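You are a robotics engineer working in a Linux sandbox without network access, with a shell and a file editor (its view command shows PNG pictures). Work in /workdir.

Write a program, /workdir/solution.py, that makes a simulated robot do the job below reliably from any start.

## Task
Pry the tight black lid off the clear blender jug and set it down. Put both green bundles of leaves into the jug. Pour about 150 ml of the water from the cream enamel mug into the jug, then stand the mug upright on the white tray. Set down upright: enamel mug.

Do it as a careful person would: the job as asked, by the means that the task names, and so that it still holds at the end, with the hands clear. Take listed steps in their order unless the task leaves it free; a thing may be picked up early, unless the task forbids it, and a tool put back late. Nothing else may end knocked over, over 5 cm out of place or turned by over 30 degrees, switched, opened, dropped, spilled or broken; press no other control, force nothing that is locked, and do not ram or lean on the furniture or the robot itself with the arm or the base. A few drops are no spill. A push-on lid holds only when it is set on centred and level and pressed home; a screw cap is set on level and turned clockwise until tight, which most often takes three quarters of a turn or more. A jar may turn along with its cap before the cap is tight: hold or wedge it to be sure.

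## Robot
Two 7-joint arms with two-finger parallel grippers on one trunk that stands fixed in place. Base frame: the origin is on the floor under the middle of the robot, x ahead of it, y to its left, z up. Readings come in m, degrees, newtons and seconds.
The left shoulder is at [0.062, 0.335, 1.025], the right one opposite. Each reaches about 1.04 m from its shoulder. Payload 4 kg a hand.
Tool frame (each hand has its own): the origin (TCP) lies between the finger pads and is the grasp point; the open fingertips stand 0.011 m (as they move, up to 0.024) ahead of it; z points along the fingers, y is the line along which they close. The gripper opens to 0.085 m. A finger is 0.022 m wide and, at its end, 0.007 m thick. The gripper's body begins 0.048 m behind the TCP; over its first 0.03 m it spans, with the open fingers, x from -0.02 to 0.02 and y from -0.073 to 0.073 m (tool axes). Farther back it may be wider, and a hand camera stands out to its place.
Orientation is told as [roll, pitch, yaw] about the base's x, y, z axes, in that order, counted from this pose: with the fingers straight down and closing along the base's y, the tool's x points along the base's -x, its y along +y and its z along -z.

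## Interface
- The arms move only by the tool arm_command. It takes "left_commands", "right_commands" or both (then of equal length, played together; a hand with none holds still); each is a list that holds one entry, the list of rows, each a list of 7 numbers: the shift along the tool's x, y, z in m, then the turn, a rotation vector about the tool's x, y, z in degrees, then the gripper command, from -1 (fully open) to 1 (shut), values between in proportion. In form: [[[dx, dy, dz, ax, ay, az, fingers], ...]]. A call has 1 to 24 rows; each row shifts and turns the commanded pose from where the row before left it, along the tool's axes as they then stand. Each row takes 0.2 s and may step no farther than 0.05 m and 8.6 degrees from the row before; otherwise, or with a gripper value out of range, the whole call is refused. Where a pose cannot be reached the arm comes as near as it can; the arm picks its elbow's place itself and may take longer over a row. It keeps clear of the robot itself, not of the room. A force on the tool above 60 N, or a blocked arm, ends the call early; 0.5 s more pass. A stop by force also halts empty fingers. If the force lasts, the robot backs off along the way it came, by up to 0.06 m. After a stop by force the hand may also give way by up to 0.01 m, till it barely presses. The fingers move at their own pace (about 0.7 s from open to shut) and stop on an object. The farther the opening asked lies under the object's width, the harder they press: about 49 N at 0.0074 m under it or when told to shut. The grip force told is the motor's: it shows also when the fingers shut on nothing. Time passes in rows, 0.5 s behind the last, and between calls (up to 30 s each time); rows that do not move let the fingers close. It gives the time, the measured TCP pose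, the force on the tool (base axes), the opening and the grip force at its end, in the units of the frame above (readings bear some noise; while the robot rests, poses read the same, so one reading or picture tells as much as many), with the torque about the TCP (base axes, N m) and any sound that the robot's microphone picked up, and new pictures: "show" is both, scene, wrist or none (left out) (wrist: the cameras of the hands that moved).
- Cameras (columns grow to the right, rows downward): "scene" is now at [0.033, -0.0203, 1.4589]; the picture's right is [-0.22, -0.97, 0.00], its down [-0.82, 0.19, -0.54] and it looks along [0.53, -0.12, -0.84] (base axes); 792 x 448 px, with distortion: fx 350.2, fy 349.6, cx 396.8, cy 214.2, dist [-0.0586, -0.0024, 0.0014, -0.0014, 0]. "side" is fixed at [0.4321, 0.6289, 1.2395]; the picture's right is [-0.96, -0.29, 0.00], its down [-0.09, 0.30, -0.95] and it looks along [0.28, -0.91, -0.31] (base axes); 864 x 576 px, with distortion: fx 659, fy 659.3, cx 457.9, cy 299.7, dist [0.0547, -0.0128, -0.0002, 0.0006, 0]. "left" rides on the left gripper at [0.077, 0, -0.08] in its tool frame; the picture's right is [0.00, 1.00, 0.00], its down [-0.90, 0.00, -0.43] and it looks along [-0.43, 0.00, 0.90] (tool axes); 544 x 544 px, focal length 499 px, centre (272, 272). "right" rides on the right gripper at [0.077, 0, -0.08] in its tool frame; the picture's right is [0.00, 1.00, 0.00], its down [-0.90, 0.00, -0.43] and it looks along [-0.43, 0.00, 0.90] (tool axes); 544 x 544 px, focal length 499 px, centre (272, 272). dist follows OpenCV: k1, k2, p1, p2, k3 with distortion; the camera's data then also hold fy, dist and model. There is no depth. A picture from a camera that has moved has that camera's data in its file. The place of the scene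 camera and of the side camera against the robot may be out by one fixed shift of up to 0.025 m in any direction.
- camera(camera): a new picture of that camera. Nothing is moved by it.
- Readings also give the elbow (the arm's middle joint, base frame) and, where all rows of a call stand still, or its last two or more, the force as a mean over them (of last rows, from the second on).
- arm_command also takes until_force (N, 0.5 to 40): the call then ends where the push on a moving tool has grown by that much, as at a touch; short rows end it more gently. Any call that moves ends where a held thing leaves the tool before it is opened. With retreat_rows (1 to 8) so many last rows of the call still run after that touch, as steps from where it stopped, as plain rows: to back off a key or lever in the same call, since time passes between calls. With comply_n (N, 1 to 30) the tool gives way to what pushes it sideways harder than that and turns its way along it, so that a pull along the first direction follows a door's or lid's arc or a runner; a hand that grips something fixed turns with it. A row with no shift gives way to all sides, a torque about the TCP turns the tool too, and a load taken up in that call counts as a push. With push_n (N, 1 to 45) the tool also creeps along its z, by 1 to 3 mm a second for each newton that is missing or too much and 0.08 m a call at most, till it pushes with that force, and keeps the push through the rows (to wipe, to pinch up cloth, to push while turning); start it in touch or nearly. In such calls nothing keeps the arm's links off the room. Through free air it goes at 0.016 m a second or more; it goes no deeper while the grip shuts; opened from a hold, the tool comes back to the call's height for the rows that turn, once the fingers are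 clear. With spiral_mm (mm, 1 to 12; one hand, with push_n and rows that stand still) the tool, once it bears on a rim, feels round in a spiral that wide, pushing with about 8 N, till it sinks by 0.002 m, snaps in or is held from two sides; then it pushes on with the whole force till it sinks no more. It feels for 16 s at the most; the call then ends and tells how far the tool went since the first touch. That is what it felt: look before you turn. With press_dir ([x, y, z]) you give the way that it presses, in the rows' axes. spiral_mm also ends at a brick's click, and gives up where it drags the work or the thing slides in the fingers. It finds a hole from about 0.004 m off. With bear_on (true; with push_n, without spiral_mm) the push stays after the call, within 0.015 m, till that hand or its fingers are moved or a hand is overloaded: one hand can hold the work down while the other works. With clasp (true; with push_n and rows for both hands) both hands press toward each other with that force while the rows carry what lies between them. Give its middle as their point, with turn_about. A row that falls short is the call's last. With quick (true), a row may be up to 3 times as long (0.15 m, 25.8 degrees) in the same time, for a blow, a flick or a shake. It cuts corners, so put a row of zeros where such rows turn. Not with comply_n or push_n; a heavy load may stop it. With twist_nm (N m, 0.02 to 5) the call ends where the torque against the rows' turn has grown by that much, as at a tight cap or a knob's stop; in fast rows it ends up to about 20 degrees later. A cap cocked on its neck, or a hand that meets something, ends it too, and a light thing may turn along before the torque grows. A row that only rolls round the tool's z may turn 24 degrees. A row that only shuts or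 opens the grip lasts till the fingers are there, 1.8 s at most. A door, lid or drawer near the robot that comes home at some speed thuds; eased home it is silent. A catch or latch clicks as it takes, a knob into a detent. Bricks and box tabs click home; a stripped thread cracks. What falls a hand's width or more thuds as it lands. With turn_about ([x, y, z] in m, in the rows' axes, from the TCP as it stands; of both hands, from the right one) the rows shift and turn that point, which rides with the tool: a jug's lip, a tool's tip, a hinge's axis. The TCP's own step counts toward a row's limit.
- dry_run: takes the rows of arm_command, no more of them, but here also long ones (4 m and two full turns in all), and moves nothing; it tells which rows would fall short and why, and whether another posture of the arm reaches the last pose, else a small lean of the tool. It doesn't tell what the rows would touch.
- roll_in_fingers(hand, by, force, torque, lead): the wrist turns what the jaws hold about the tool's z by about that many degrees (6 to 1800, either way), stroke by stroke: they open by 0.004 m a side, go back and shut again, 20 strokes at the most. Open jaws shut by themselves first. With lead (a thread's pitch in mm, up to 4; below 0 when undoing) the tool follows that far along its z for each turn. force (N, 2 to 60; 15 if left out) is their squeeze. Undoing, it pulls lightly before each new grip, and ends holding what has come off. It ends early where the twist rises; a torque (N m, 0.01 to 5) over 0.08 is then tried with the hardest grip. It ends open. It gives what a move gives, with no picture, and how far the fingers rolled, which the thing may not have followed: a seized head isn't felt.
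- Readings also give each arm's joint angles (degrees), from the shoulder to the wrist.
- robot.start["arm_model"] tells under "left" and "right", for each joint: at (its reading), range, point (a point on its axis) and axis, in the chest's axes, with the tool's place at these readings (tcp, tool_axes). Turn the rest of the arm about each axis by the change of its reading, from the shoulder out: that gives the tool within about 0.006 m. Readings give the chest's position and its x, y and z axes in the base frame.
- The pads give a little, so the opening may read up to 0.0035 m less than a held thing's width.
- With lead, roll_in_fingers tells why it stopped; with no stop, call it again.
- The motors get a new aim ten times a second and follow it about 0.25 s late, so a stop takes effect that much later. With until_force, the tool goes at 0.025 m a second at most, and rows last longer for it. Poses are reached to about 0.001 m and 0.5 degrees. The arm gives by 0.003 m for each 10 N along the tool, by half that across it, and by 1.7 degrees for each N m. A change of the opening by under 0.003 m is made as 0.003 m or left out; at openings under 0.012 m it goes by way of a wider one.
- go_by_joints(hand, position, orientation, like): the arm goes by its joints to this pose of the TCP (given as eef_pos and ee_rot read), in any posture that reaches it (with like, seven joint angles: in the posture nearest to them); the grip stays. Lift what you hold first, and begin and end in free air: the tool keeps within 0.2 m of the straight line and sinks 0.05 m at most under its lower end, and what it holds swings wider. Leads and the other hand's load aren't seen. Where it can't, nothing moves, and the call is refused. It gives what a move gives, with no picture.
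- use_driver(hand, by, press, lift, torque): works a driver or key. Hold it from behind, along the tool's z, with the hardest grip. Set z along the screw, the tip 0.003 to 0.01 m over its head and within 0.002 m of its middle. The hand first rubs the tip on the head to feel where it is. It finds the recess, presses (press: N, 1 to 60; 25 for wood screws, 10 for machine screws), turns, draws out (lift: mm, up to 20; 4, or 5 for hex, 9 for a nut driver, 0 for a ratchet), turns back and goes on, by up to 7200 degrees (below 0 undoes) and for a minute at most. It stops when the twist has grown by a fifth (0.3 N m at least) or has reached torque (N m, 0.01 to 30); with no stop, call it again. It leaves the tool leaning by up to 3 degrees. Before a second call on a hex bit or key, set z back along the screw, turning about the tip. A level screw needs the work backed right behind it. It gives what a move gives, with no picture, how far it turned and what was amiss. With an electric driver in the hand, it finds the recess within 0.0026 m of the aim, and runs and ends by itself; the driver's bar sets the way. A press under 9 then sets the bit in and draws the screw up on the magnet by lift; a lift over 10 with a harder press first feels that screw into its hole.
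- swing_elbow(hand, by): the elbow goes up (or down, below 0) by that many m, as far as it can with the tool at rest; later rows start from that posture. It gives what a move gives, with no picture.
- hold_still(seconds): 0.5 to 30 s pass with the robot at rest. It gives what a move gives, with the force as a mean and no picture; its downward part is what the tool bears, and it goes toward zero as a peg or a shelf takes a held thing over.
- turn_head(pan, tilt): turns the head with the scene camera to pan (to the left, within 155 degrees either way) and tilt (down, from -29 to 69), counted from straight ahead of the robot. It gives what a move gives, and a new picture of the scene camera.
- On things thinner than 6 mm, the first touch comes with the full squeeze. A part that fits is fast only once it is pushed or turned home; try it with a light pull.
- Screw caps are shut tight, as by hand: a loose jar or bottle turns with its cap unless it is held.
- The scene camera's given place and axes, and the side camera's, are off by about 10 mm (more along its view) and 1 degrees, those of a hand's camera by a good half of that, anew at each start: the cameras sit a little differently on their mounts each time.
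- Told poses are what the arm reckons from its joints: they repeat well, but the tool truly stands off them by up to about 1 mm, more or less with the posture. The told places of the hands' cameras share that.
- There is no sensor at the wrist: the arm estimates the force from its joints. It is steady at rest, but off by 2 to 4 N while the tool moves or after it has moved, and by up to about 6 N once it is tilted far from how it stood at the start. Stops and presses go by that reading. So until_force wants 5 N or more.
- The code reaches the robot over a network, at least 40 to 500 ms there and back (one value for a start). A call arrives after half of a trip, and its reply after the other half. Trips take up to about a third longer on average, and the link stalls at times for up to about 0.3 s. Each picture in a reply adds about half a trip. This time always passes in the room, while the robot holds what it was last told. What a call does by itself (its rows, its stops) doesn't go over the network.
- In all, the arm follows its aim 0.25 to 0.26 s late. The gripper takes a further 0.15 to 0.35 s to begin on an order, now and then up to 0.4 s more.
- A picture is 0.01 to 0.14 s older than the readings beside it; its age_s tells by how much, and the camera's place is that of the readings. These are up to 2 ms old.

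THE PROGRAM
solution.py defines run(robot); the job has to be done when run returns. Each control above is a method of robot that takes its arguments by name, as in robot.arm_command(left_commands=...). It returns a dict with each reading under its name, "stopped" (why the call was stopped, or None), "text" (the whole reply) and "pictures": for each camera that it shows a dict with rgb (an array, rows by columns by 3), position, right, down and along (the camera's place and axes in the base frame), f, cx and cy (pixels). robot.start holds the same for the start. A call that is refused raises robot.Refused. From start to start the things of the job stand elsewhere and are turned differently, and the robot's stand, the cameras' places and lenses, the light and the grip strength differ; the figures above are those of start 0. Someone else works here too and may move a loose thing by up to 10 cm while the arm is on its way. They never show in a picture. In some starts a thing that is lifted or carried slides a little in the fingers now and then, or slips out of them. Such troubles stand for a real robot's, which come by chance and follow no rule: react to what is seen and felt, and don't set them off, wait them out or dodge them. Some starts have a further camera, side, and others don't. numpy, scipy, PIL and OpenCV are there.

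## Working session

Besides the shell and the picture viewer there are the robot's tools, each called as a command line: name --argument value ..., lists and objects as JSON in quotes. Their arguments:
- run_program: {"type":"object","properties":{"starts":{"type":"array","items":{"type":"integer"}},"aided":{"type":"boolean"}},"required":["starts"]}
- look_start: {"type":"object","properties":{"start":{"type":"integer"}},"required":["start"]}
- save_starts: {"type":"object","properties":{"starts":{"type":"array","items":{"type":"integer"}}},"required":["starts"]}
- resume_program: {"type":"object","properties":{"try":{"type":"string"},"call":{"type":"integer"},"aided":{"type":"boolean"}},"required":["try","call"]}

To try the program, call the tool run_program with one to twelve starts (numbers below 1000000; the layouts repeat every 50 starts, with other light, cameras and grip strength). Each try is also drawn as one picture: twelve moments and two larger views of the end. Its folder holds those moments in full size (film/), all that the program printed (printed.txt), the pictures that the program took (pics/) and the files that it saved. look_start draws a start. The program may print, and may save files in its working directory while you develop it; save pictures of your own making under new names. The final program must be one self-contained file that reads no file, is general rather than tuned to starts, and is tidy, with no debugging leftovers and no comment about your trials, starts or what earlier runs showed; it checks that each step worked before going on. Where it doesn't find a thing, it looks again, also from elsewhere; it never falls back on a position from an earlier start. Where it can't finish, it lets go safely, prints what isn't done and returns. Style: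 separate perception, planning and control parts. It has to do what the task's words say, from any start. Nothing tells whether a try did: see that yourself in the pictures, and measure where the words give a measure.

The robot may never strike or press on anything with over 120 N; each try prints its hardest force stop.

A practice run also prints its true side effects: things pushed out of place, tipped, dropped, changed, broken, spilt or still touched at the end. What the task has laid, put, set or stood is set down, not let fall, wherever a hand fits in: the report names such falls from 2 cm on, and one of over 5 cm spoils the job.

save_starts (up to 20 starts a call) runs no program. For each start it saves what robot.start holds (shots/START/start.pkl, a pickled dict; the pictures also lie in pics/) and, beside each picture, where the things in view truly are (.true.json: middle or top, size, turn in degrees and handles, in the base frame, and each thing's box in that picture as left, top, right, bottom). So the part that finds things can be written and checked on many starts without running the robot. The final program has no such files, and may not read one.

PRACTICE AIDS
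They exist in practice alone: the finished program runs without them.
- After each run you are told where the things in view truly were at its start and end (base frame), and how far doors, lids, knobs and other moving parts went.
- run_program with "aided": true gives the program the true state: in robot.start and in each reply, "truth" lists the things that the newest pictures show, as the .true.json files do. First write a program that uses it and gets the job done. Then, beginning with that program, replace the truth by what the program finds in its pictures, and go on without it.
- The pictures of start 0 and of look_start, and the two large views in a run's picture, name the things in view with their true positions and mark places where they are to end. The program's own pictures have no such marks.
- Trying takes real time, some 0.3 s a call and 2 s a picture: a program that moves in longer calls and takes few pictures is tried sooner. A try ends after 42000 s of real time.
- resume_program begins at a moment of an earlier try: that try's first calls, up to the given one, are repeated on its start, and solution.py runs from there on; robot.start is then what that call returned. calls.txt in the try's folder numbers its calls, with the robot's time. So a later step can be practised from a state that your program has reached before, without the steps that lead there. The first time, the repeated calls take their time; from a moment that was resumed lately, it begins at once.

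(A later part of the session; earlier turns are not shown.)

```bash
cd /workdir; cat src/f_ctrl.py src/g_base.py
```

```text
# ======================================================================================
# Control
# ======================================================================================
SOFT_SQUEEZE = 7.5             # newtons; the jaws' least step adds about as much again


class Link:
    """The robot's calls, its newest readings and the sounds that it has heard."""

    def __init__(self, robot):
        self.robot, self.readings, self.sounds = robot, robot.start, []

    def call(self, name, **arguments):
        try:
            reply = getattr(self.robot, name)(**arguments)
        except self.robot.Refused as refusal:
            raise Refused(f"{name} was refused: {refusal}") from None
        if "left_eef_pos" in reply:
            self.readings = reply
        if reply.get("heard"):
            self.sounds.append(str(reply["heard"]))
        return reply

    def heard(self, sound):
        return any(sound in heard for heard in self.sounds)

    def wait(self, seconds):
        self.call("hold_still", seconds=seconds)


class Hand:
    """One arm with its gripper and camera. It keeps track of the commanded pose, its aim."""

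    LEVEL_DOWN = np.diag([-1.0, 1.0, -1.0])        # the tool's axes at roll = pitch = yaw = 0

    def __init__(self, link, side):
        self.link, self.side = link, side
        self.arm = Arm(link.readings["arm_model"][side], np.array(link.readings["chest position"]))
        self.aim, self.opening = self.pose, FULL_OPENING
        self.mount_error = np.eye(4)
        self.load, self.held = None, None          # what it holds, and that thing's pose in the tool
        self.origin = None                         # the tool's pose when it took that thing
        self.way_out = None                        # where to draw back to from among the things

    def read(self, name):
        return np.array(self.link.readings[f"{self.side}_{name}"], float)

    @property
    def pose(self):
        axes = Rotation.from_euler("xyz", self.read("ee_rot"), degrees=True).as_matrix()
        return make_pose(self.read("eef_pos"), axes @ self.LEVEL_DOWN)

    @property
    def joints(self):
        return self.read("joint angles")

    @property
    def gap(self):
        return float(self.read("finger_gap"))

    @property
    def squeeze(self):
        return float(self.read("grip_force"))

    @property
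    def grips_something(self):
        return self.squeeze > 0.8 and self.gap > 0.002

    def take(self, load, pose):
        self.load, self.held, self.origin = load, np.linalg.inv(self.pose) @ pose, self.pose

    def picture(self):
        return self.link.call("camera", camera=self.side)["pictures"][self.side]

    def view(self):
        return View(self.picture(), self.mount_error)

    def send(self, steps, openings, **options):
        """Play rows of a step and an opening. Returns whether a touch that was asked for ended them."""
        fingers = np.clip(1 - 2 * np.broadcast_to(openings, len(steps)) / FULL_OPENING, -1, 1)
        rows = np.column_stack([steps, fingers]).tolist()
        reply = self.link.call("arm_command", **{f"{self.side}_commands": [rows]}, **options)
        stop = reply["stopped"]
        short = any("out of reach" in key for key in reply)
        if stop or short:
            self.aim = self.pose
        if stop and "left the tool" in stop:
            raise Slipped("it slipped out of the fingers")
        if short or (stop and "as was asked" not in stop):
            raise Failed(stop or f"the {self.side} arm fell short of a pose")
        return bool(stop)

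    def move(self, *keys, step=0.03, turn_step=6.0, **options):
        """Go straight from key pose to key pose; step and turn_step, per row, set the pace."""
        poses = densify(np.array([self.aim, *keys]), step, turn_step)
        changes = np.linalg.inv(poses[:-1]) @ poses[1:]
        steps = np.column_stack([changes[:, :3, 3],
                                 Rotation.from_matrix(changes[:, :3, :3]).as_rotvec(degrees=True)])
        for index in range(0, len(steps), 24):
            self.aim = poses[min(index + 24, len(steps))]
            if self.send(steps[index:index + 24], self.opening, **options):
                return True
        return False

    def settle(self, pose):
        """In free air, take out what the tool stands off this pose."""
        distance, angle = separation(self.pose, pose)
        if distance > 0.0012 or angle > 0.8:
            self.aim = self.pose
            self.move(pose, step=0.01, turn_step=3)
        self.aim = pose

    def set_opening(self, *openings):
        self.opening = openings[-1]
        self.send(np.zeros((len(openings), 6)), openings)

    def go_by_joints(self, route, pose):
        """Follow a route of postures to a pose."""
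        for joints in route[1:-1]:
            self.hop(joints, self.arm.forward(joints)[2])
        self.hop(route[-1], pose)

    def hop(self, joints, pose):
        """Go to a posture; the way is halved while it is long or bent, or the robot refuses it."""
        way = np.linspace(self.joints, joints, 9)
        tools, swing = self.arm.forward(way)[2], np.abs(way[-1] - way[0]).max()
        if swing < 90 and tools[:, 2, 3].min() > tools[[0, -1], 2, 3].min() - 0.03:
            angles = Rotation.from_matrix(pose[:3, :3] @ self.LEVEL_DOWN).as_euler("xyz", degrees=True)
            try:
                stop = self.link.call("go_by_joints", hand=self.side, position=pose[:3, 3].tolist(),
                                      orientation=angles.tolist(), like=joints.tolist())["stopped"]
            except Refused:
                if swing < 20:
                    return self.move(pose)
            else:
                self.aim = self.pose if stop else pose
                if stop:
                    raise (Slipped if "left the tool" in stop else Failed)(stop)
                return
        self.hop(way[4], tools[4])
        self.hop(joints, pose)

    def feel_way(self, *keys):
        """Move among the things; a touch ends the step."""
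        if self.move(*keys, step=0.005, turn_step=2, until_force=9):
            raise Failed(f"the {self.side} hand touched something on its way")

    def shut_on(self, load, pose, width, tolerance=0.005):
        self.set_opening(max(width - 0.012, 0))
        if abs(self.gap - width) > tolerance or self.squeeze < 15:
            raise Failed(f"the fingers did not close on the {load}")
        self.take(load, pose)

    def close_gently(self, widest, narrowest):
        """Meet a soft thing. The jaws' least step is 3 mm, so finer ones go back and forth."""
        self.set_opening(widest)
        while self.squeeze < 1.2 or self.gap < self.opening + 0.0004:
            if self.opening < narrowest:
                raise Failed("the fingers closed on nothing")
            with suppress(Slipped):
                self.set_opening(self.opening + 0.0032, self.opening - 0.0008)

    def tighten(self):
        """Hold a soft thing just firmly enough to carry it."""
        while self.squeeze < SOFT_SQUEEZE:
            if not self.grips_something:
                raise Slipped("it is not between the fingers")
            self.set_opening(self.opening - 0.0031)

    def pull_up(self, limit):
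        """Pull on what is held until it gives, or ease off at this force; whether it gave."""
        self.link.sounds.clear()
        seated, resting = self.aim, self.read("ft_force")[2]
        for rise in np.arange(0.003, 0.05, 0.003):
            self.move(shifted(seated, rise * UP), step=0.0015)
            pull = resting - self.read("ft_force")[2]
            if self.link.heard("pop") or (rise > 0.02 and pull < 6):
                return True
            if pull > limit:
                break
        self.move(seated, step=0.003)
        return False

    def lower_to_touch(self, drop):
        """Lower a held thing until it rests; it is expected to after this drop."""
        level = self.aim[2, 3] - drop
        if drop > 0.008:
            self.move(shifted(self.aim, (0.006 - drop) * UP), step=0.004, until_force=6)
        for _ in range(4):
            before = self.aim[2, 3]
            if not self.move(shifted(self.aim, -0.03 * UP), step=0.0014, until_force=5):
                break
            if self.aim[2, 3] < level + 0.002 or self.aim[2, 3] > before - 0.002:
                return
        raise Failed("nothing was felt under the held thing")

    def let_go(self, opening):
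        self.load, self.held = None, None
        with suppress(Slipped):
            self.set_opening(min(opening, FULL_OPENING))

    def draw_back(self):
        way_out, self.way_out = self.way_out, None
        if way_out is not None:
            self.move(way_out, step=0.012, turn_step=3)


class Workspace:
    """The two hands and the world's model: going places and finding things."""

    def __init__(self, robot):
        self.link = Link(robot)
        self.left, self.right = Hand(self.link, "left"), Hand(self.link, "right")
        self.world = World()
        self.random = np.random.default_rng(0)
        self.watch = None              # a hand with its camera on the jug, its pose and what it saw

    # ---- going places ----

    def other(self, hand):
        return self.left if hand is self.right else self.right

    def other_arm(self, hand):
        other = self.other(hand)
        return other.arm.solids(other.joints, other.gap)

    def balls(self, hand):
        """The hand as it is, with what it holds."""
        load = {"lid": LID_BALLS, "mug": MUG_BALLS, "bundle": BUNDLE_BALLS}.get(hand.load)
        return np.vstack([hand_balls(hand.gap)] + ([] if load is None else [carried(load, hand.held)]))

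    def travel(self, hand, plans, what):
        """Go through free air to the start of the first plan that has a way there."""
        hand.draw_back()
        solids = self.world.solids() + BODY + self.other_arm(hand)
        for plan in itertools.islice(plans, 6):
            route = find_route(hand.arm, hand.joints, plan.first, self.balls(hand), solids, self.random)
            if route:
                hand.go_by_joints(route, plan.keys[0])
                return plan
        raise NoWay(f"the {hand.side} arm has no way to {what}")

    def reach(self, hand, options, what, without=(), from_here=False):
        """Choose one of the options and, unless it starts from here, go to its start.

        If none will do, the other hand makes room."""
        try:
            solids = self.world.solids(*without) + BODY + self.other_arm(hand)
            plans = search(hand.arm, hand.joints, options, self.balls(hand), solids, from_here)
            plan = first(plans) if from_here else self.travel(hand, plans, what)
            if plan is None:
                raise NoWay(f"the {hand.side} arm has no way to {what}")
            return plan
        except NoWay:
            if self.other(hand).load or not self.park(self.other(hand)):
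                raise
        return self.reach(hand, options, what, without, from_here)

    def park(self, hand):
        """Take the hand out to its side, where its camera sees only the floor; whether it moved."""
        side = 1 if hand is self.left else -1
        pose = make_pose([0.24, 0.9 * side, 1.08], tool_axes(72 * side, 45))
        away = separation(hand.pose, pose)[0] > 0.02
        if away:
            self.travel(hand, search(hand.arm, hand.joints, [Option([pose])], self.balls(hand), BODY), "rest")
        return away

    def stand_aside(self, hand):
        """Take a free hand that is near the jug back to in front of its shoulder."""
        side = 1 if hand is self.left else -1
        if not hand.load and distance_2d(hand.pose[:3, 3], self.world.jug[:3, 3]) < 0.35:
            self.reach(hand, [Option([make_pose([0.42, y * side, 1.12], tool_axes(azimuth * side, 50))], -y)
                              for y in (0.25, 0.4) for azimuth in (-45, -15, 15)], "a place to wait")

    def calibrate(self, hand):
        self.park(hand)
        shots = []
        for opening in (0.025, 0.06, FULL_OPENING):
            hand.set_opening(opening)
            shots.append((hand.picture(), hand.pose, hand.gap))
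        hand.mount_error = fit_mount_error(shots)

    # ---- finding things ----

    def look(self, hand, target, distances, dips, azimuth=None):
        hand.draw_back()
        if not hand.load and hand.opening < FULL_OPENING:
            hand.set_opening(FULL_OPENING)
        self.reach(hand, look_options(target, distances, dips, azimuth), "a place to look from")
        return hand.view()

    def overview(self, pan=-5):
        """The head's view of the whole counter, with free hands out of the way."""
        for hand in (self.left, self.right):
            if not hand.load:
                self.park(hand)
        return View(self.link.call("turn_head", pan=pan, tilt=42)["pictures"]["scene"])

    def locate(self, name, near, spot, inspect):
        """Inspect the place where a thing should be; failing that, spot it anew from the head."""
        for pan, dips in ((-5, (85, 75, 65, 55)), (8, (70, 60, 80, 50)), (-18, (55, 45, 65))):
            for fresh in ([False, True] if near is not None else [True]):
                near = spot(self.overview(pan)) if fresh else near
                with suppress(NoWay):
                    found = None if near is None else inspect(near, dips)
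                    if found is not None:
                        return found
            near = None
        raise Missing(f"the {name} was not found")

    @property
    def counter(self):
        """The middle of the counter's free part, and its half size."""
        return (self.world.front + 0.22, self.world.oven_side + 0.55), (0.21, 0.58)

    def with_handle(self, hand, vessel, view, foot, known):
        """A vessel's pose; known is its last one, if any.

        One that is new or has moved is looked at from more sides until its handle is clear."""
        sightings = [(view, foot)]
        yaw, lead = find_handle(vessel, sightings)
        if known is not None and distance_2d(foot, known[:3, 3]) < 0.012:
            last = azimuth_of(known[:3, 0])
            return standing_pose(foot, yaw if lead > 0.35 and abs(wrap(yaw - last)) < 25 else last)
        for azimuth in (0, -45, 45):
            if lead < 0.35:
                middle = foot + 0.7 * vessel.height * UP
                sightings.append((self.look(hand, middle, (0.36, 0.42), (50, 60), azimuth), foot))
                yaw, lead = find_handle(vessel, sightings)
        if lead > 0.2:
            return standing_pose(foot, yaw)
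        return None if known is None else make_pose(foot, known[:3, :3])

    def locate_room(self):
        """The counter, the oven and the wooden box, and roughly where all the rest is."""
        world, view = self.world, self.overview()
        world.front = find_counter_front(view)
        world.oven_side = find_oven_side(view, world.front) + 0.04
        middle, half = self.counter
        tray, _ = find_tray(view, middle, half)
        box, _ = find_box(view, (middle[0], 0.4), (0.15, 0.3))
        world.mug = make_pose(at_height(spot_mug(view, middle, half)[0], COUNTER_Z))
        world.jug = make_pose(at_height(self.spot_jug(view), COUNTER_Z))
        world.tray = standing_pose(at_height(tray, TRAY_FLOOR_Z), tray[2])
        world.bundles = self.sight_bundles(view, middle, half)

        corner = np.array([world.front + 0.25, world.oven_side + 0.2, COUNTER_Z])
        view = self.look(self.right, corner, (0.58, 0.64), (55, 60), -15)
        world.front = find_counter_front(view)
        world.oven_side = find_oven_side(view, world.front)
        view = self.look(self.left, at_height(box, BOX_TOP_Z), (0.45, 0.5), (70, 60, 50))
        box, _ = find_box(view, box, (0.06, 0.06))
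        world.box = standing_pose(at_height(box, COUNTER_Z), box[2])

    def sight_tray(self, view, near):
        place, clarity = find_tray(view, near, (0.12, 0.12))
        return standing_pose(at_height(place, TRAY_FLOOR_Z), place[2]) if clarity > 0.3 else None

    def locate_tray(self):
        def inspect(near, dips):
            view = self.look(self.left, at_height(near, COUNTER_Z), (0.52, 0.58, 0.46), np.array(dips) - 10)
            return self.sight_tray(view, near)

        self.world.tray = self.locate("tray", self.world.tray[:3, 3],
                                      lambda view: find_tray(view, *self.counter)[0], inspect)

    def spot_jug(self, view):
        middle, half = self.counter
        if self.world.lid_on:
            return find_lid(view, at_height(middle, COUNTER_Z + JUG.height), half)[0]
        return find_rim(view, JUG, at_height(middle, COUNTER_Z), half)[0]

    def sight_jug(self, view, near, span):
        """The jug's foot if it shows clearly in this view, else None."""
        if self.world.lid_on:
            place, clarity = find_lid(view, near + JUG.height * UP, (span, span))
            return self.world.on_surface(place) if clarity > 0.33 else None
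        place, clarity = find_rim(view, JUG, near, (span, span))
        return self.world.on_surface(place) if clarity > 0.22 else None

    def locate_jug(self):
        """Find the jug from above; returns the view that shows it."""
        world, known = self.world, self.world.jug if self.world.surveyed else None

        def inspect(near, dips):
            near = world.on_surface(near)
            world.jug = make_pose(near, world.jug[:3, :3])
            view = self.look(self.right, near + (JUG.height + 0.015) * UP, (0.27, 0.23, 0.32), dips)
            foot = self.sight_jug(view, near, 0.12)
            if foot is None:
                return None
            world.jug = make_pose(foot, world.jug[:3, :3])
            pose = self.with_handle(self.right, JUG, view, foot, known)
            return None if pose is None else (pose, view)

        world.jug, view = self.locate("jug", world.jug[:3, 3], self.spot_jug, inspect)
        world.surveyed = True
        return view

    @property
    def watcher(self):
        """The hand that still has its camera on the open jug, if any."""
        if self.watch and separation(self.watch[0].pose, self.watch[1])[0] < 0.005:
            return self.watch[0]
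        return None

    def watch_jug(self, hand):
        """Find the open jug and the leaves in it, and leave this hand's camera on it."""
        world = self.world
        if self.watcher is hand:
            return
        self.stand_aside(self.left)
        from_above, near = self.locate_jug(), world.jug[:3, 3]
        if hand is self.left:
            self.stand_aside(self.right)
        for azimuth in (45, 15, 75):
            view = self.look(hand, near + JUG.height * UP, (0.36, 0.42, 0.3), (45, 55, 65),
                             azimuth if hand is self.right else -azimuth)
            foot = self.sight_jug(view, near, 0.03)
            if foot is not None and distance_2d(foot, near) < 0.008:
                world.leaves = find_leaves([from_above, view], world.jug)
                self.watch = hand, hand.pose, foot
                return
        raise Failed("the open jug does not show from the side")

    def locate_lid(self):
        """Find the loose lid, on the jug's rim or lower down."""
        world = self.world

        def inspect(near, dips):
            for level in (world.seated_lid[:3, 3], world.on_surface(near)):
                view = self.look(self.right, level + LID_HEIGHT * UP, (0.32, 0.27, 0.38), dips)
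                place, clarity = find_lid(view, level, (0.06, 0.06) if level[2] > 0.9 else (0.16, 0.16))
                if clarity > 0.33:
                    return make_pose(place if level[2] > 0.9 else world.on_surface(place))
            return None

        def spot(view):
            return find_lid(view, at_height(self.counter[0], COUNTER_Z), self.counter[1])[0]

        world.lid = self.locate("lid", world.lid[:3, 3], spot, inspect)

    def locate_mug(self):
        world, known = self.world, self.world.mug if self.world.surveyed else None

        def inspect(near, dips):
            near = world.on_surface(near)
            world.mug = make_pose(near, world.mug[:3, :3])
            view = self.look(self.left, near + MUG.height * UP, (0.26, 0.22, 0.32), dips)
            foot, clarity = find_rim(view, MUG, near, (0.12, 0.12))
            return self.with_handle(self.left, MUG, view, foot, known) if clarity > 0.45 else None

        world.mug = self.locate("mug", world.mug[:3, 3], lambda view: spot_mug(view, *self.counter)[0], inspect)

    def sight_bundles(self, view, near, half):
        """The poses of the bundles that lie about; what shows through the jug doesn't count."""
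        height = self.world.on_surface(near)[2] + BUNDLE_R
        places = find_bundles(view, at_height(near, height), half, self.world.jug)
        return [standing_pose(self.world.on_surface(place) + BUNDLE_R * UP, place[2]) for place in places]

    def nearest_hand(self, point):
        return self.left if point[1] > -0.12 else self.right

    def locate_bundles(self):
        """Look where the bundles should be, then from the head, then all along the counter."""
        world = self.world

        def middle_of(poses):
            close = [pose[:3, 3] for pose in poses if distance_2d(pose[:3, 3], poses[0][:3, 3]) < 0.12]
            return np.mean(close, axis=0) if close else None

        def inspect(near, dips):
            view = self.look(self.nearest_hand(near), near, (0.3, 0.26, 0.36), dips)
            return self.sight_bundles(view, near, (0.2, 0.2)) or None

        def sweep():
            for y, azimuth in itertools.product(world.jug[1, 3] + np.array([0, 0.3, -0.2, 0.6]), (-45, 45)):
                spot = np.array([world.front + 0.25, max(y, world.oven_side + 0.15), COUNTER_Z])
                with suppress(NoWay):
                    view = self.look(self.nearest_hand(spot), spot, (0.5, 0.56), (70, 60, 50), azimuth)
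                    near = middle_of(self.sight_bundles(view, spot, (0.25, 0.3)))
                    if near is not None:
                        return inspect(near, (85, 75, 65, 55)) or self.sight_bundles(view, near, (0.2, 0.2))
            raise Missing("no bundle was found")

        try:
            world.bundles = self.locate("bundle", middle_of(world.bundles),
                                        lambda view: middle_of(self.sight_bundles(view, *self.counter)), inspect)
        except Missing:
            world.bundles = sweep()
```

```bash
cd /workdir; cat src/h_job.py; cat dev/overlay.py; cat dev/rec.py
```

```text
# ======================================================================================
# The job
# ======================================================================================

class Job(Workspace):
    """The steps of the job. Each starts from what is seen and held, so it can be tried again."""

    def __init__(self, robot):
        super().__init__(robot)
        self.moved_from = None         # where the jug stood, once the robot has moved it
        self.loaded = 0                # bundles in the jug
        self.water_at_start = None

    @property
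    def home(self):
        return self.world.jug if self.moved_from is None else self.moved_from

    def survey(self):
        for hand in (self.right, self.left):
            self.calibrate(hand)
        self.locate_room()
        self.locate_mug()
        self.locate_tray()
        self.locate_bundles()

    @staticmethod
    def confirm(name, found, expected, tolerance=0.012):
        """How far a thing is seen off its expected place, if that is little enough to go on."""
        if found is None or distance_2d(found, expected) > tolerance:
            raise Failed(f"the {name} is not where it was")
        return at_height(found - expected, 0)

    def confirm_jug(self, hand):
        near = self.world.jug[:3, 3]
        return self.confirm("jug", self.sight_jug(hand.view(), near, 0.03), near)

    def confirm_watched_jug(self):
        if self.watcher:
            foot = self.watch[2]
            self.confirm("jug", self.sight_jug(self.watcher.view(), foot, 0.03), foot, 0.007)

    # ---- moving the jug ----

    def carry_plans(self, world, targets, others=()):
        grips, opening = ((knob_grips(world.seated_lid), KNOB_OPENING) if world.lid_on
                          else (rim_grips(world.jug), RIM_OPENING))
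        solids = world.solids("jug") + BODY + list(others)
        for target in targets:
            yield from search(self.right.arm, self.right.joints, carry_options(world, grips, opening, target),
                              hand_balls(opening), solids)

    def carry_jug(self, targets):
        """Carry the jug low over the counter: by the knob while the lid is on, else by the rim."""
        hand, world = self.right, self.world
        opening, width = (KNOB_OPENING, 2 * KNOB_R) if world.lid_on else (RIM_OPENING, JUG.wall)
        self.park(self.left)
        hand.set_opening(KNOB_OPENING)
        plan = self.travel(hand, self.carry_plans(world, targets, self.other_arm(hand)), "the jug")
        hover, grip, raised, *onward, _, _ = plan.keys
        offset = self.confirm_jug(hand)
        world.jug, hand.way_out = shifted(world.jug, offset), hover
        hand.set_opening(opening)
        hand.move(shifted(hover, offset))
        hand.feel_way(shifted(grip, offset))
        hand.shut_on("jug", world.jug, width)
        self.moved_from = self.home
        self.link.sounds.clear()
        try:
            for key in (shifted(raised, offset), *onward):
                hand.move(key, step=0.008, turn_step=4)
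                if world.lid_on and self.link.heard("pop"):
                    break
        finally:
            world.jug = world.settled(hand.pose @ hand.held)
            popped = world.lid_on and self.link.heard("pop")
            if not popped and hand.grips_something:
                hand.lower_to_touch((hand.aim @ hand.held)[2, 3] - world.jug[2, 3])
            hand.way_out = backed_off(hand.pose, 0.07)
        if popped:
            return self.lift_lid()
        hand.let_go(opening)
        self.locate_jug()

    def workable(self, place):
        """Whether all that is left to do can be done with the jug here, and it can go home."""
        world = replace(self.world, jug=place)
        opened = replace(world, lid_on=False)
        return bool((not world.lid_on or first(self.pry_plans(world)))
                    and (self.is_home(place) or first(self.carry_plans(opened, near_home(self.home))))
                    and (self.loaded == 2 or self.bundle_hand(opened))
                    and first(self.mug_plans(opened)))

    def bring_jug(self):
        """Move the jug to where the left hand can work on it, unless it stands there."""
        if self.workable(self.world.jug):
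            return
        for place in itertools.islice(work_places(self.world, self.left.arm.shoulder), 40):
            if first(self.carry_plans(self.world, [place])) and self.workable(place):
                return self.carry_jug([place])
        raise NoWay("there is no place to work on the jug")

    def is_home(self, pose):
        distance, angle = separation(pose, self.home)
        return distance < 0.025 and angle < 22

    def return_jug(self):
        if self.moved_from is None:
            return
        self.stand_aside(self.left)
        self.locate_jug()
        if not self.is_home(self.world.jug):
            self.carry_jug(near_home(self.home))
        if not self.is_home(self.world.jug):
            raise Failed("the jug is not back in its place")

    # ---- the lid ----

    def pry_plans(self, world):
        """Plans for the left hand on the jug's handle; their detail is some for the right on the knob."""
        left, right = self.left, self.right
        holds = search(left.arm, left.joints, approach(handle_grips(world.jug), 0.07),
                       hand_balls(HANDLE_OPENING), world.solids("jug handle") + BODY)
        for hold in itertools.islice(holds, 12):
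            solids = world.solids("jug lid", "jug inside") + BODY + left.arm.solids(hold.last, HANDLE_OPENING)
            pulls = search(right.arm, right.joints, lid_lifts(world.seated_lid), hand_balls(KNOB_OPENING), solids)
            pulls = list(itertools.islice(pulls, 6))
            if pulls:
                yield replace(hold, detail=pulls)

    def pry_lid(self):
        """Hold the jug down by its handle and work the lid off by its knob."""
        left, right, world = self.left, self.right, self.world
        if world.lid_on:
            self.stand_aside(left)
            self.locate_jug()
            self.bring_jug()
        if not world.lid_on:
            return
        self.stand_aside(right)
        left.set_opening(HANDLE_OPENING)
        right.set_opening(KNOB_OPENING)
        hold = self.travel(left, self.pry_plans(world), "the jug's handle")
        pull = self.travel(right, iter(hold.detail), "the lid")
        left.way_out, right.way_out = hold.keys[0], pull.keys[0]
        left.feel_way(shifted(hold.keys[1], self.confirm_jug(right)))
        left.shut_on("handle", world.jug, 2 * JUG.bar_r)
        offset = self.confirm_jug(right)
        world.jug = shifted(world.jug, offset)
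        right.move(shifted(pull.keys[0], offset))
        right.feel_way(shifted(pull.keys[1], offset))
        right.shut_on("jug", world.jug, 2 * KNOB_R)
        if not right.pull_up(48):
            raise Failed("the lid did not come off")
        self.lift_lid()

    def lift_lid(self):
        """Raise the lid that has come loose, and let go of the jug."""
        left, right, world = self.left, self.right, self.world
        world.lid_on, right.way_out = False, None
        right.load, right.held = "lid", shifted(right.held, JUG.height * right.held[:3, 2])
        rise = world.seated_lid[2, 3] + 0.03 - (right.aim @ right.held)[2, 3]
        right.move(shifted(right.aim, max(rise, 0.005) * UP), step=0.006)
        if left.load:
            left.let_go(HANDLE_OPENING)
            left.draw_back()

    def take_loose_lid(self):
        hand, world = self.right, self.world
        hand.set_opening(KNOB_OPENING)
        hover, grip, raised = self.reach(hand, lid_lifts(world.lid), "the lid", ("lid",)).keys
        place, clarity = find_lid(hand.view(), world.lid[:3, 3], (0.03, 0.03))
        offset = self.confirm("lid", place if clarity > 0.33 else None, world.lid[:3, 3])
        hand.way_out = hover
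        hand.move(shifted(hover, offset))
        hand.feel_way(shifted(grip, offset))
        hand.shut_on("lid", shifted(world.lid, offset), 2 * KNOB_R)
        hand.way_out, world.lid = None, None
        hand.move(shifted(raised, offset), step=0.006)

    def set_lid_down(self):
        hand, world = self.right, self.world
        if hand.load != "lid":
            self.stand_aside(self.left)
            with suppress(Missing):
                self.locate_lid()
                if not lies_well(world, self.home):
                    self.take_loose_lid()
        if hand.load == "lid":
            options = placing_options(hand.aim, hand.held, lid_places(world, self.home)[:150], 0,
                                      (0, -30, 30, -60, 60))
            plan = self.reach(hand, options, "a place for the lid", from_here=True)
            hand.move(*plan.keys[1:-1], step=0.015, turn_step=4)
            hand.lower_to_touch(0.012)
            world.lid, hand.way_out = make_pose(plan.detail), plan.keys[-1]
            hand.let_go(KNOB_OPENING)
            hand.draw_back()
            self.confirm("lid", find_lid(hand.view(), plan.detail, (0.03, 0.03))[0], plan.detail)
        self.watch_jug(hand)

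    # ---- the bundles ----

    def bundle_plans(self, world, hand, others=()):
        """Plans for taking a bundle in a way that lets it be put into the jug."""
        options = [option for bundle in world.bundles for option in fitting_grips(world, bundle)]
        insertable = {}
        for plan in search(hand.arm, hand.joints, options, hand_balls(BUNDLE_OPENING),
                           world.solids("bundles") + BODY + list(others)):
            held = plan.detail[1]
            slant = tuple(held[:3, 0].round(1))
            if slant not in insertable:
                insertable[slant] = first(self.insertion_plans(world, hand, held, others))
            if insertable[slant]:
                yield plan

    @staticmethod
    def insertion_plans(world, hand, held, others):
        return search(hand.arm, hand.joints, insertion_options(world, held), hand_balls(BUNDLE_OPENING),
                      world.solids("jug inside") + BODY + list(others))

    def bundle_hand(self, world):
        """The hand that can put a bundle into the jug, if either can."""
        return first(hand for hand in (self.left, self.right) if first(self.bundle_plans(world, hand)))

    def take_bundle(self, hand):
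        world = self.world
        hand.set_opening(BUNDLE_OPENING)
        plan = self.travel(hand, self.bundle_plans(world, hand, self.other_arm(hand)), "a bundle")
        (bundle, held), (hover, grip) = plan.detail, plan.keys
        middle = bundle[:3, 3]
        seen = [pose[:3, 3] for pose in self.sight_bundles(hand.view(), middle, (0.15, 0.15))]
        self.confirm("bundle", min(seen, key=lambda point: distance_2d(point, middle), default=None), middle)
        hand.way_out = hover
        hand.feel_way(grip)
        hand.close_gently(0.0495, 0.033)
        hand.tighten()
        hand.take("bundle", hand.pose @ held)
        hand.way_out, world.bundles = None, [pose for pose in world.bundles if pose is not bundle]
        hand.move(shifted(grip, 0.03 * UP), step=0.006)
        hand.tighten()
        hand.move(shifted(hover, 0.04 * UP), step=0.012)

    def insert_bundle(self, hand):
        plans = self.insertion_plans(self.world, hand, hand.held, self.other_arm(hand))
        above, deep = self.travel(hand, plans, "the jug's mouth").keys
        hand.tighten()
        self.confirm_watched_jug()
        hand.way_out = above
        hand.move(deep, step=0.005, until_force=6)
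        if above[2, 3] - hand.aim[2, 3] < 0.06:
            raise Failed("the bundle did not go in")
        hand.let_go(BUNDLE_OPENING)
        self.link.wait(0.5)
        hand.draw_back()

    def bundle_lies_about(self):
        with suppress(Missing):
            self.locate_bundles()
            return True
        return False

    def load_bundle(self):
        world = self.world
        if not self.watcher:
            self.watch_jug(self.right)
        self.locate_bundles()
        self.bring_jug()
        hand = self.bundle_hand(world) or self.left
        self.watch_jug(self.other(hand))
        before = len(world.leaves)
        self.take_bundle(hand)
        self.insert_bundle(hand)
        self.watch = None
        self.watch_jug(self.right)
        if len(world.leaves) < 1.2 * before + 50 and (not self.loaded or self.bundle_lies_about()):
            raise Failed("the bundle is not in the jug")
        self.loaded += 1

    # ---- the water ----

    def mug_plans(self, world, others=()):
        """Plans for taking the mug in a way that lets it be poured from and stood on the tray."""
        arm, fingers = self.left.arm, hand_balls(FULL_OPENING)
        solids = world.solids("mug", "bundles") + BODY + list(others)
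        for plan in itertools.islice(search(arm, self.left.joints, mug_grips(world.mug), fingers,
                                            solids + handle_solids(MUG, world.mug)), 12):
            held, start = np.linalg.inv(plan.keys[1]) @ world.mug, shifted(plan.keys[1], 0.02 * UP)
            balls = np.vstack([fingers, carried(MUG_BALLS, held)])
            pour = first(search(arm, plan.last, pour_options(world.jug, start, held, 80), balls, solids, True))
            if pour and first(search(arm, pour.first, self.mug_placings(world, start, held), balls, solids, True)):
                yield plan

    def mug_placings(self, world, start, held):
        return placing_options(start, held, mug_places(world, self.home)[::2], 0.85, (0, 30, -30, 60, -60, 90))

    def take_mug(self):
        hand, world = self.left, self.world
        hand.set_opening(FULL_OPENING)
        hover, grip = self.travel(hand, self.mug_plans(world, self.other_arm(hand)), "the mug").keys
        hand.way_out = hover
        hand.settle(hover)
        foot, clarity = find_rim(hand.view(), MUG, world.mug[:3, 3], (0.03, 0.03))
        offset = self.confirm("mug", foot if clarity > 0.3 else None, world.mug[:3, 3])
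        hand.move(shifted(hover, offset))
        hand.feel_way(shifted(grip, offset))
        hand.shut_on("mug", shifted(world.mug, offset), 0.079, 0.004)
        hand.way_out, world.mug = None, None
        hand.move(shifted(hand.aim, 0.02 * UP), step=0.005)

    def measure_water(self):
        """Find how the mug sits in the fingers, and how much is in it."""
        hand = self.left
        self.link.wait(1.5)
        view = hand.view()
        mug, clarity = fit_held_mug(view, hand.pose @ hand.held)
        amount, contrast = find_water(view, mug)
        if clarity < 0.25 or contrast < 0.02:
            raise Failed("the water's level does not show")
        hand.held = np.linalg.inv(hand.pose) @ mug
        return amount

    def tip_mug(self, pour, amount, tilt):
        """Tip the mug briskly until the water is near its lip, then slowly; wait; and right it."""
        hand, brim = self.left, max(tilt_keeping(amount) - 8, 4)
        try:
            hand.move(*map(pour.tool_pose, [*np.arange(0, brim, 4), *np.arange(brim, tilt, 0.6), tilt]))
            self.link.wait(2.5)
        finally:
            tilt = np.degrees(np.arccos(np.clip((hand.pose @ hand.held)[2, 2], -1, 1)))
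            hand.move(*map(pour.tool_pose, np.linspace(tilt, 0, 16)))

    def pour_water(self):
        """Pour in rounds, reading the level in the mug after each."""
        hand, world = self.left, self.world
        self.watch_jug(self.right)
        self.locate_mug()
        self.bring_jug()
        self.watch_jug(self.right)
        self.take_mug()
        amount = self.measure_water()
        self.water_at_start = amount if self.water_at_start is None else self.water_at_start
        to_keep, lag = max(self.water_at_start - WATER_ML, 0), 3.0
        options = pour_options(world.jug, hand.aim, hand.held, tilt_keeping(to_keep) + lag + 2)
        plan = self.reach(hand, options, "pour", from_here=True)
        hand.move(*plan.keys[1:3], step=0.015, turn_step=3)
        amount = self.measure_water()
        for reserve in (20, 0, 0, 0):
            if amount < to_keep + 8:
                break
            self.confirm_watched_jug()
            tilt = tilt_keeping(to_keep + reserve) + lag
            self.tip_mug(replace(plan.detail, held=hand.held), amount, tilt)
            amount = self.measure_water()
            lag = np.clip(tilt - tilt_keeping(amount), -5, 10)
        print(f"Poured about {self.water_at_start - amount:.0f} ml.")

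    def tray_has_moved(self):
        """Look at the tray with the free hand, and take over its place if that is a new one."""
        middle = self.world.tray[:3, 3]
        with suppress(NoWay):
            tray = self.sight_tray(self.look(self.right, middle, (0.55, 0.62, 0.48), (45, 55, 38), 45), middle)
            if tray is not None and distance_2d(tray[:3, 3], middle) > 0.015:
                self.world.tray = tray
                return True
        return False

    def mug_is_on_tray(self):
        self.locate_mug()
        return self.world.inside_tray(self.world.mug[:3, 3]) > MUG.foot_r

    def stand_mug(self):
        hand, world = self.left, self.world
        if hand.load != "mug":
            self.locate_tray()
            if self.mug_is_on_tray():
                return
            self.take_mug()
        for _ in range(2):
            plan = self.reach(hand, self.mug_placings(world, hand.aim, hand.held), "the tray", from_here=True)
            hand.move(*plan.keys[1:3], step=0.015, turn_step=3)
            if not self.tray_has_moved():
                break
        hand.move(plan.keys[3], step=0.012)
        hand.lower_to_touch(0.012)
        world.mug, hand.way_out = world.settled(hand.pose @ hand.held), backed_off(hand.pose, 0.07)
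        hand.let_go(FULL_OPENING)
        if not self.mug_is_on_tray():
            raise Failed("the mug is not on the tray")

    # ---- when something goes wrong ----

    def put_back(self, hand):
        """Set what the hand holds down where it was taken from."""
        over = shifted(hand.origin, 0.05 * UP)
        hand.draw_back()
        if hand.load == "bundle":
            self.reach(hand, [Option([over])], "where it took the bundle")
        else:
            level = max(over[2, 3], hand.aim[2, 3])
            hand.move(*(make_pose(at_height(pose[:3, 3], level), pose[:3, :3]) for pose in (hand.aim, over)),
                      over, step=0.015, turn_step=3)
        hand.lower_to_touch(0.05)

    def empty_hand(self, hand):
        """Leave the hand empty and clear of things, and note where its load has got to."""
        world = self.world
        if hand.load in ("bundle", "mug", "lid") and hand.grips_something:
            with suppress(Slipped):
                self.put_back(hand)
        if hand.load in ("bundle", "mug", "lid"):
            pose = world.settled(hand.pose @ hand.held)
            if hand.load == "bundle":
                world.bundles = [shifted(pose, BUNDLE_R * UP), *world.bundles]
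            else:
                setattr(world, hand.load, pose)
            if hand.way_out is None and hand.pose[2, 3] < 1.02:
                hand.way_out = backed_off(hand.pose, 0.07)
        if hand.load or hand.grips_something:
            hand.let_go(hand.gap + (0.012 if hand.load == "bundle" else 0.022))
        hand.draw_back()

    def recover(self):
        self.watch = None
        self.link.wait(0.5)
        for hand in (self.right, self.left):
            for _ in range(2):
                with suppress(Failed):
                    self.empty_hand(hand)
                    break

    def attempt(self, step, tries=4):
        for _ in range(tries):
            try:
                step()
                return True
            except (Failed, ValueError, IndexError) as trouble:
                print(f"{step.__name__}: {trouble}")
                self.recover()
        return False

    def clear_hands(self):
        for hand in (self.left, self.right):
            self.park(hand)


def run(robot):
    job = Job(robot)
    steps = [("find the things", job.survey),
             ("pry the lid off", job.pry_lid),
             ("set the lid down", job.set_lid_down),
             ("put the first bundle in", job.load_bundle),
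             ("put the second bundle in", job.load_bundle),
             ("pour the water", job.pour_water),
             ("stand the mug on the tray", job.stand_mug)]
    undone = [name for name, _ in itertools.dropwhile(lambda step: job.attempt(step[1]), steps)]
    undone += [name for name, step in (("put the jug back in its place", job.return_jug),
                                       ("take the hands clear", job.clear_hands)) if not job.attempt(step)]
    print("Not done: " + "; ".join(undone) if undone else "All done.")


# ---------------- development overlay ----------------
import pickle,time,warnings,sys,traceback
warnings.simplefilter('ignore')
np.set_printoptions(precision=4,suppress=True,linewidth=200)
LOG=open('log.txt','w');REC=[];TRUTH={};ST={'n':0,'job':None,'cpu':time.process_time()}
def log(*a):
    j=ST['job'];t=j.link.readings.get('time_s',0) if j else 0
    print(f"[{ST['n']} t={t:.0f}]",*a,file=LOG,flush=True)
def short(v):
    if isinstance(v,View): return f'view{v.n}'
    if isinstance(v,np.ndarray) and v.shape==(4,4):
        z=v[:3,2];return f'P({v[0,3]:.3f},{v[1,3]:.3f},{v[2,3]:.3f} x@{azimuth_of(v[:3,0]):.0f} z@{azimuth_of(z):.0f}/{-np.degrees(np.arcsin(z[2])):.0f})'
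    if isinstance(v,np.ndarray): return str(v) if v.size<10 else f'arr{v.shape}'
    if isinstance(v,(list,tuple)): return '['+', '.join(short(x) for x in v[:6])+']'
    if isinstance(v,(float,np.floating)): return f'{v:.4g}'
    if isinstance(v,Vessel): return 'JUG' if v is JUG else 'MUG'
    if isinstance(v,Pour): return f'pour az{v.azimuth} pt{v.point}'
    if isinstance(v,Plan): return f'plan c={v.cost:.2f} {short(v.keys)} q={v.first.round()} {short(v.detail) if not isinstance(v.detail,list) else ""}'
    if isinstance(v,Hand): return v.side
    return str(v)[:60]
def note(o):
    out=[];nb=0
    for t in o.get('truth') or []:
        k=t['name']
        if not any(w in k for w in('blender jug','blender lid','bundle','enamel','draining')): continue
        v=np.array([*t.get('centre',t.get('top')),t.get('yaw',0),t.get('tilt',0)],float)
        if 'draining' in k: v[2]=0
        if 'bundle' in k:
            seen=TRUTH.setdefault('bundles',[])
            if not any(np.abs(v[:3]-s[:3]).max()<0.004 for s in seen): out.append(f'bundle {v}');seen.append(v)
            continue
        if k not in TRUTH or np.abs((TRUTH[k]-v)*[1,1,1,.001,.001]).max()>0.0025: out.append(f'{k} {v}');TRUTH[k]=v
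    if out: log('   TRUTH',*out)
_call=Link.call
def call(self,name,**a):
    try: r=_call(self,name,**a)
    except Refused as e:
        h=a.get('hand');log('    REFUSED',e,h and self.readings[h+'_joint angles'],h and np.round(a['like']),h and self.readings[h+'_eef_pos'],h and np.round(a['position'],3));raise
    ST['n']+=1;note(r)
    if name=='arm_command':
        s='left' if 'left_commands' in a else 'right';rows=a[s+'_commands'][0]
        if ST.get('verbose',1): log('    ',s[0],len(rows),'p',np.array(r[s+'_eef_pos']),'F',r[s+'_ft_force'],'open %.4f'%((1-rows[-1][6])/2*.085),'gap',r[s+'_finger_gap'],r[s+'_grip_force'],r['stopped'] or '',r.get('heard') or '')
    elif r.get('stopped') or r.get('heard'): log('    ',name,r.get('stopped'),r.get('heard'))
    return r
Link.call=call
_vinit=View.__init__
def vinit(self,picture,mount_error=np.eye(4)):
    _vinit(self,picture,mount_error);self.n=ST['n']
    self.src=(dict(picture,rgb=cv2.imencode('.png',np.asarray(picture['rgb']))[1]),mount_error)
View.__init__=vinit
def pack(v):
    if isinstance(v,View): return ('VIEW',v.n,v.src)
    if isinstance(v,Vessel): return 'JUG' if v is JUG else 'MUG'
    if isinstance(v,(list,tuple)): return [pack(x) for x in v]
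    return v
def spy(name):
    f=globals()[name]
    def g(*a,**k):
        r=f(*a,**k);log('  ',name,short(a[:3]),'->',short(r));REC.append((name,pack(a),pack(r),{k:np.copy(v) for k,v in TRUTH.items()}));return r
    globals()[name]=g
for _n in 'find_counter_front find_oven_side find_tray find_box spot_mug find_rim find_lid find_handle find_bundles find_leaves fit_held_mug find_water'.split(): spy(_n)
SNAP=[]
def snapshot(job,name):
    import copy
    hands={h.side:({k:v for k,v in h.__dict__.items() if k not in('link','arm')},h.arm.__dict__) for h in(job.left,job.right)}
    rest={k:v for k,v in job.__dict__.items() if k not in('link','left','right','world')}
    SNAP.append((ST['n'],name,pickle.dumps((hands,job.world.__dict__,rest,TRUTH))))
def restore(robot,blob):
    hands,world,rest,truth=pickle.loads(blob);TRUTH.update(truth)
    job=Job.__new__(Job);job.link=Link(robot);job.__dict__.update(rest);job.world=World();job.world.__dict__.update(world)
    for side,(d,arm) in hands.items():
        h=Hand.__new__(Hand);h.__dict__.update(d);h.link=job.link;h.arm=Arm.__new__(Arm);h.arm.__dict__.update(arm);setattr(job,side,h)
    ST['job']=job;return job
def spym(cls,name,enter=False):
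    f=getattr(cls,name)
    def g(self,*a,**k):
        if enter: log('==',name);snapshot(self,name)
        c=time.process_time();r=f(self,*a,**k)
        if not enter: log(' ',name,short([x for x in a if isinstance(x,(str,Hand,np.ndarray))]),'->',short(r),'cpu %.1f'%(time.process_time()-c))
        return r
    g.__name__=name;setattr(cls,name,g)
for _n in 'survey pry_lid set_lid_down load_bundle pour_water stand_mug return_jug recover carry_jug take_bundle take_mug insert_bundle put_back tip_mug'.split(): spym(Job,_n,True)
for _n in 'travel workable measure_water'.split(): spym(Job,_n)
_reach=Job.reach
def reach(self,hand,options,what,without=(),from_here=False):
    r=_reach(self,hand,options,what,without,from_here)
    if from_here: log('  reach',what,short(r))
    return r
Job.reach=reach
_jinit=Job.__init__
def jinit(self,robot):
    _jinit(self,robot);ST['job']=self;note(robot.start)
Job.__init__=jinit
_print=print
def print(*a,**k):
    if 'file' not in k: log('PRINT',*a);_print(f"[{ST['n']}]",*a)
    else: _print(*a,**k)
_run=run
def run(robot):
    try:
        if 'RESUME' in globals():
            ST['n']=RESUME[0];experiment(restore(robot,RESUME[1]))
        else: _run(robot)
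    except Exception: print(traceback.format_exc()[-900:])
    pickle.dump(REC,open('rec.pkl','wb'));pickle.dump(SNAP,open('snap.pkl','wb'));log('cpu total',time.process_time()-ST['cpu'])
import pickle,glob,cv2,numpy as np,sys,importlib.util,warnings
warnings.simplefilter('ignore')
np.set_printoptions(precision=4,suppress=True,linewidth=200)
def load_sol():
    src=''.join(open(f).read() for f in sorted(glob.glob('/workdir/src/[a-z]_*.py')))
    open('/tmp/sol_plain.py','w').write(src)
    sp=importlib.util.spec_from_file_location('sol_plain','/tmp/sol_plain.py');m=importlib.util.module_from_spec(sp);sys.modules['sol_plain']=m;sp.loader.exec_module(m);return m
S=load_sol()
def unpack(v):
    if isinstance(v,tuple) and len(v)==3 and isinstance(v[0],str) and v[0]=='VIEW':
        p,me=v[2];p=dict(p,rgb=cv2.imdecode(p['rgb'],1));w=S.View(p,me);w.n=v[1];w.raw=p['rgb'];return w
    if isinstance(v,str) and v in('JUG','MUG'): return getattr(S,v)
    if isinstance(v,list): return [unpack(x) for x in v]
    return v
def recs(pat,*names):
    for f in sorted(glob.glob(f'/workdir/runs/{pat}*/rec.pkl')):
        for name,a,r,t in pickle.load(open(f,'rb')):
            if not names or name in names: yield f.split('/')[-2],name,unpack(a),r,t
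def crop(view,pts,size=260,margin=20,draw=(),gain=1):
    px=view.project(np.asarray(pts));lo,hi=px.min(0)-margin,px.max(0)+margin;c=(lo+hi)/2;s=size/(hi-lo).max()
    M=np.array([[s,0,size/2-s*c[0]],[0,s,size/2-s*c[1]]])
    im=cv2.warpAffine(np.clip(view.raw*float(gain),0,255).astype(np.uint8)[...,::-1].copy(),M,(size,size),flags=cv2.INTER_CUBIC)
    for P,col in draw:
        for p in view.project(np.asarray(P)): 
            q=M@[*p,1];cv2.circle(im,(int(round(q[0])),int(round(q[1]))),1,col,-1)
    cv2.putText(im,str(view.n),(2,12),0,.45,(0,255,255),1);return im
def sheet(ims,cols,out='/workdir/dev/m1.jpg'):
    ims=list(ims)
    while len(ims)%cols: ims.append(np.zeros_like(ims[0]))
    cv2.imwrite(out,np.vstack([np.hstack(ims[i:i+cols]) for i in range(0,len(ims),cols)]),[1,90])
def axis(t,name='blender jug'):
    v=t[[k for k in t if name in k][0]];d=0.0235 if 'jug' in name else 0.014
    return v[:2]-d*S.heading(v[3])[:2],v[3]
```

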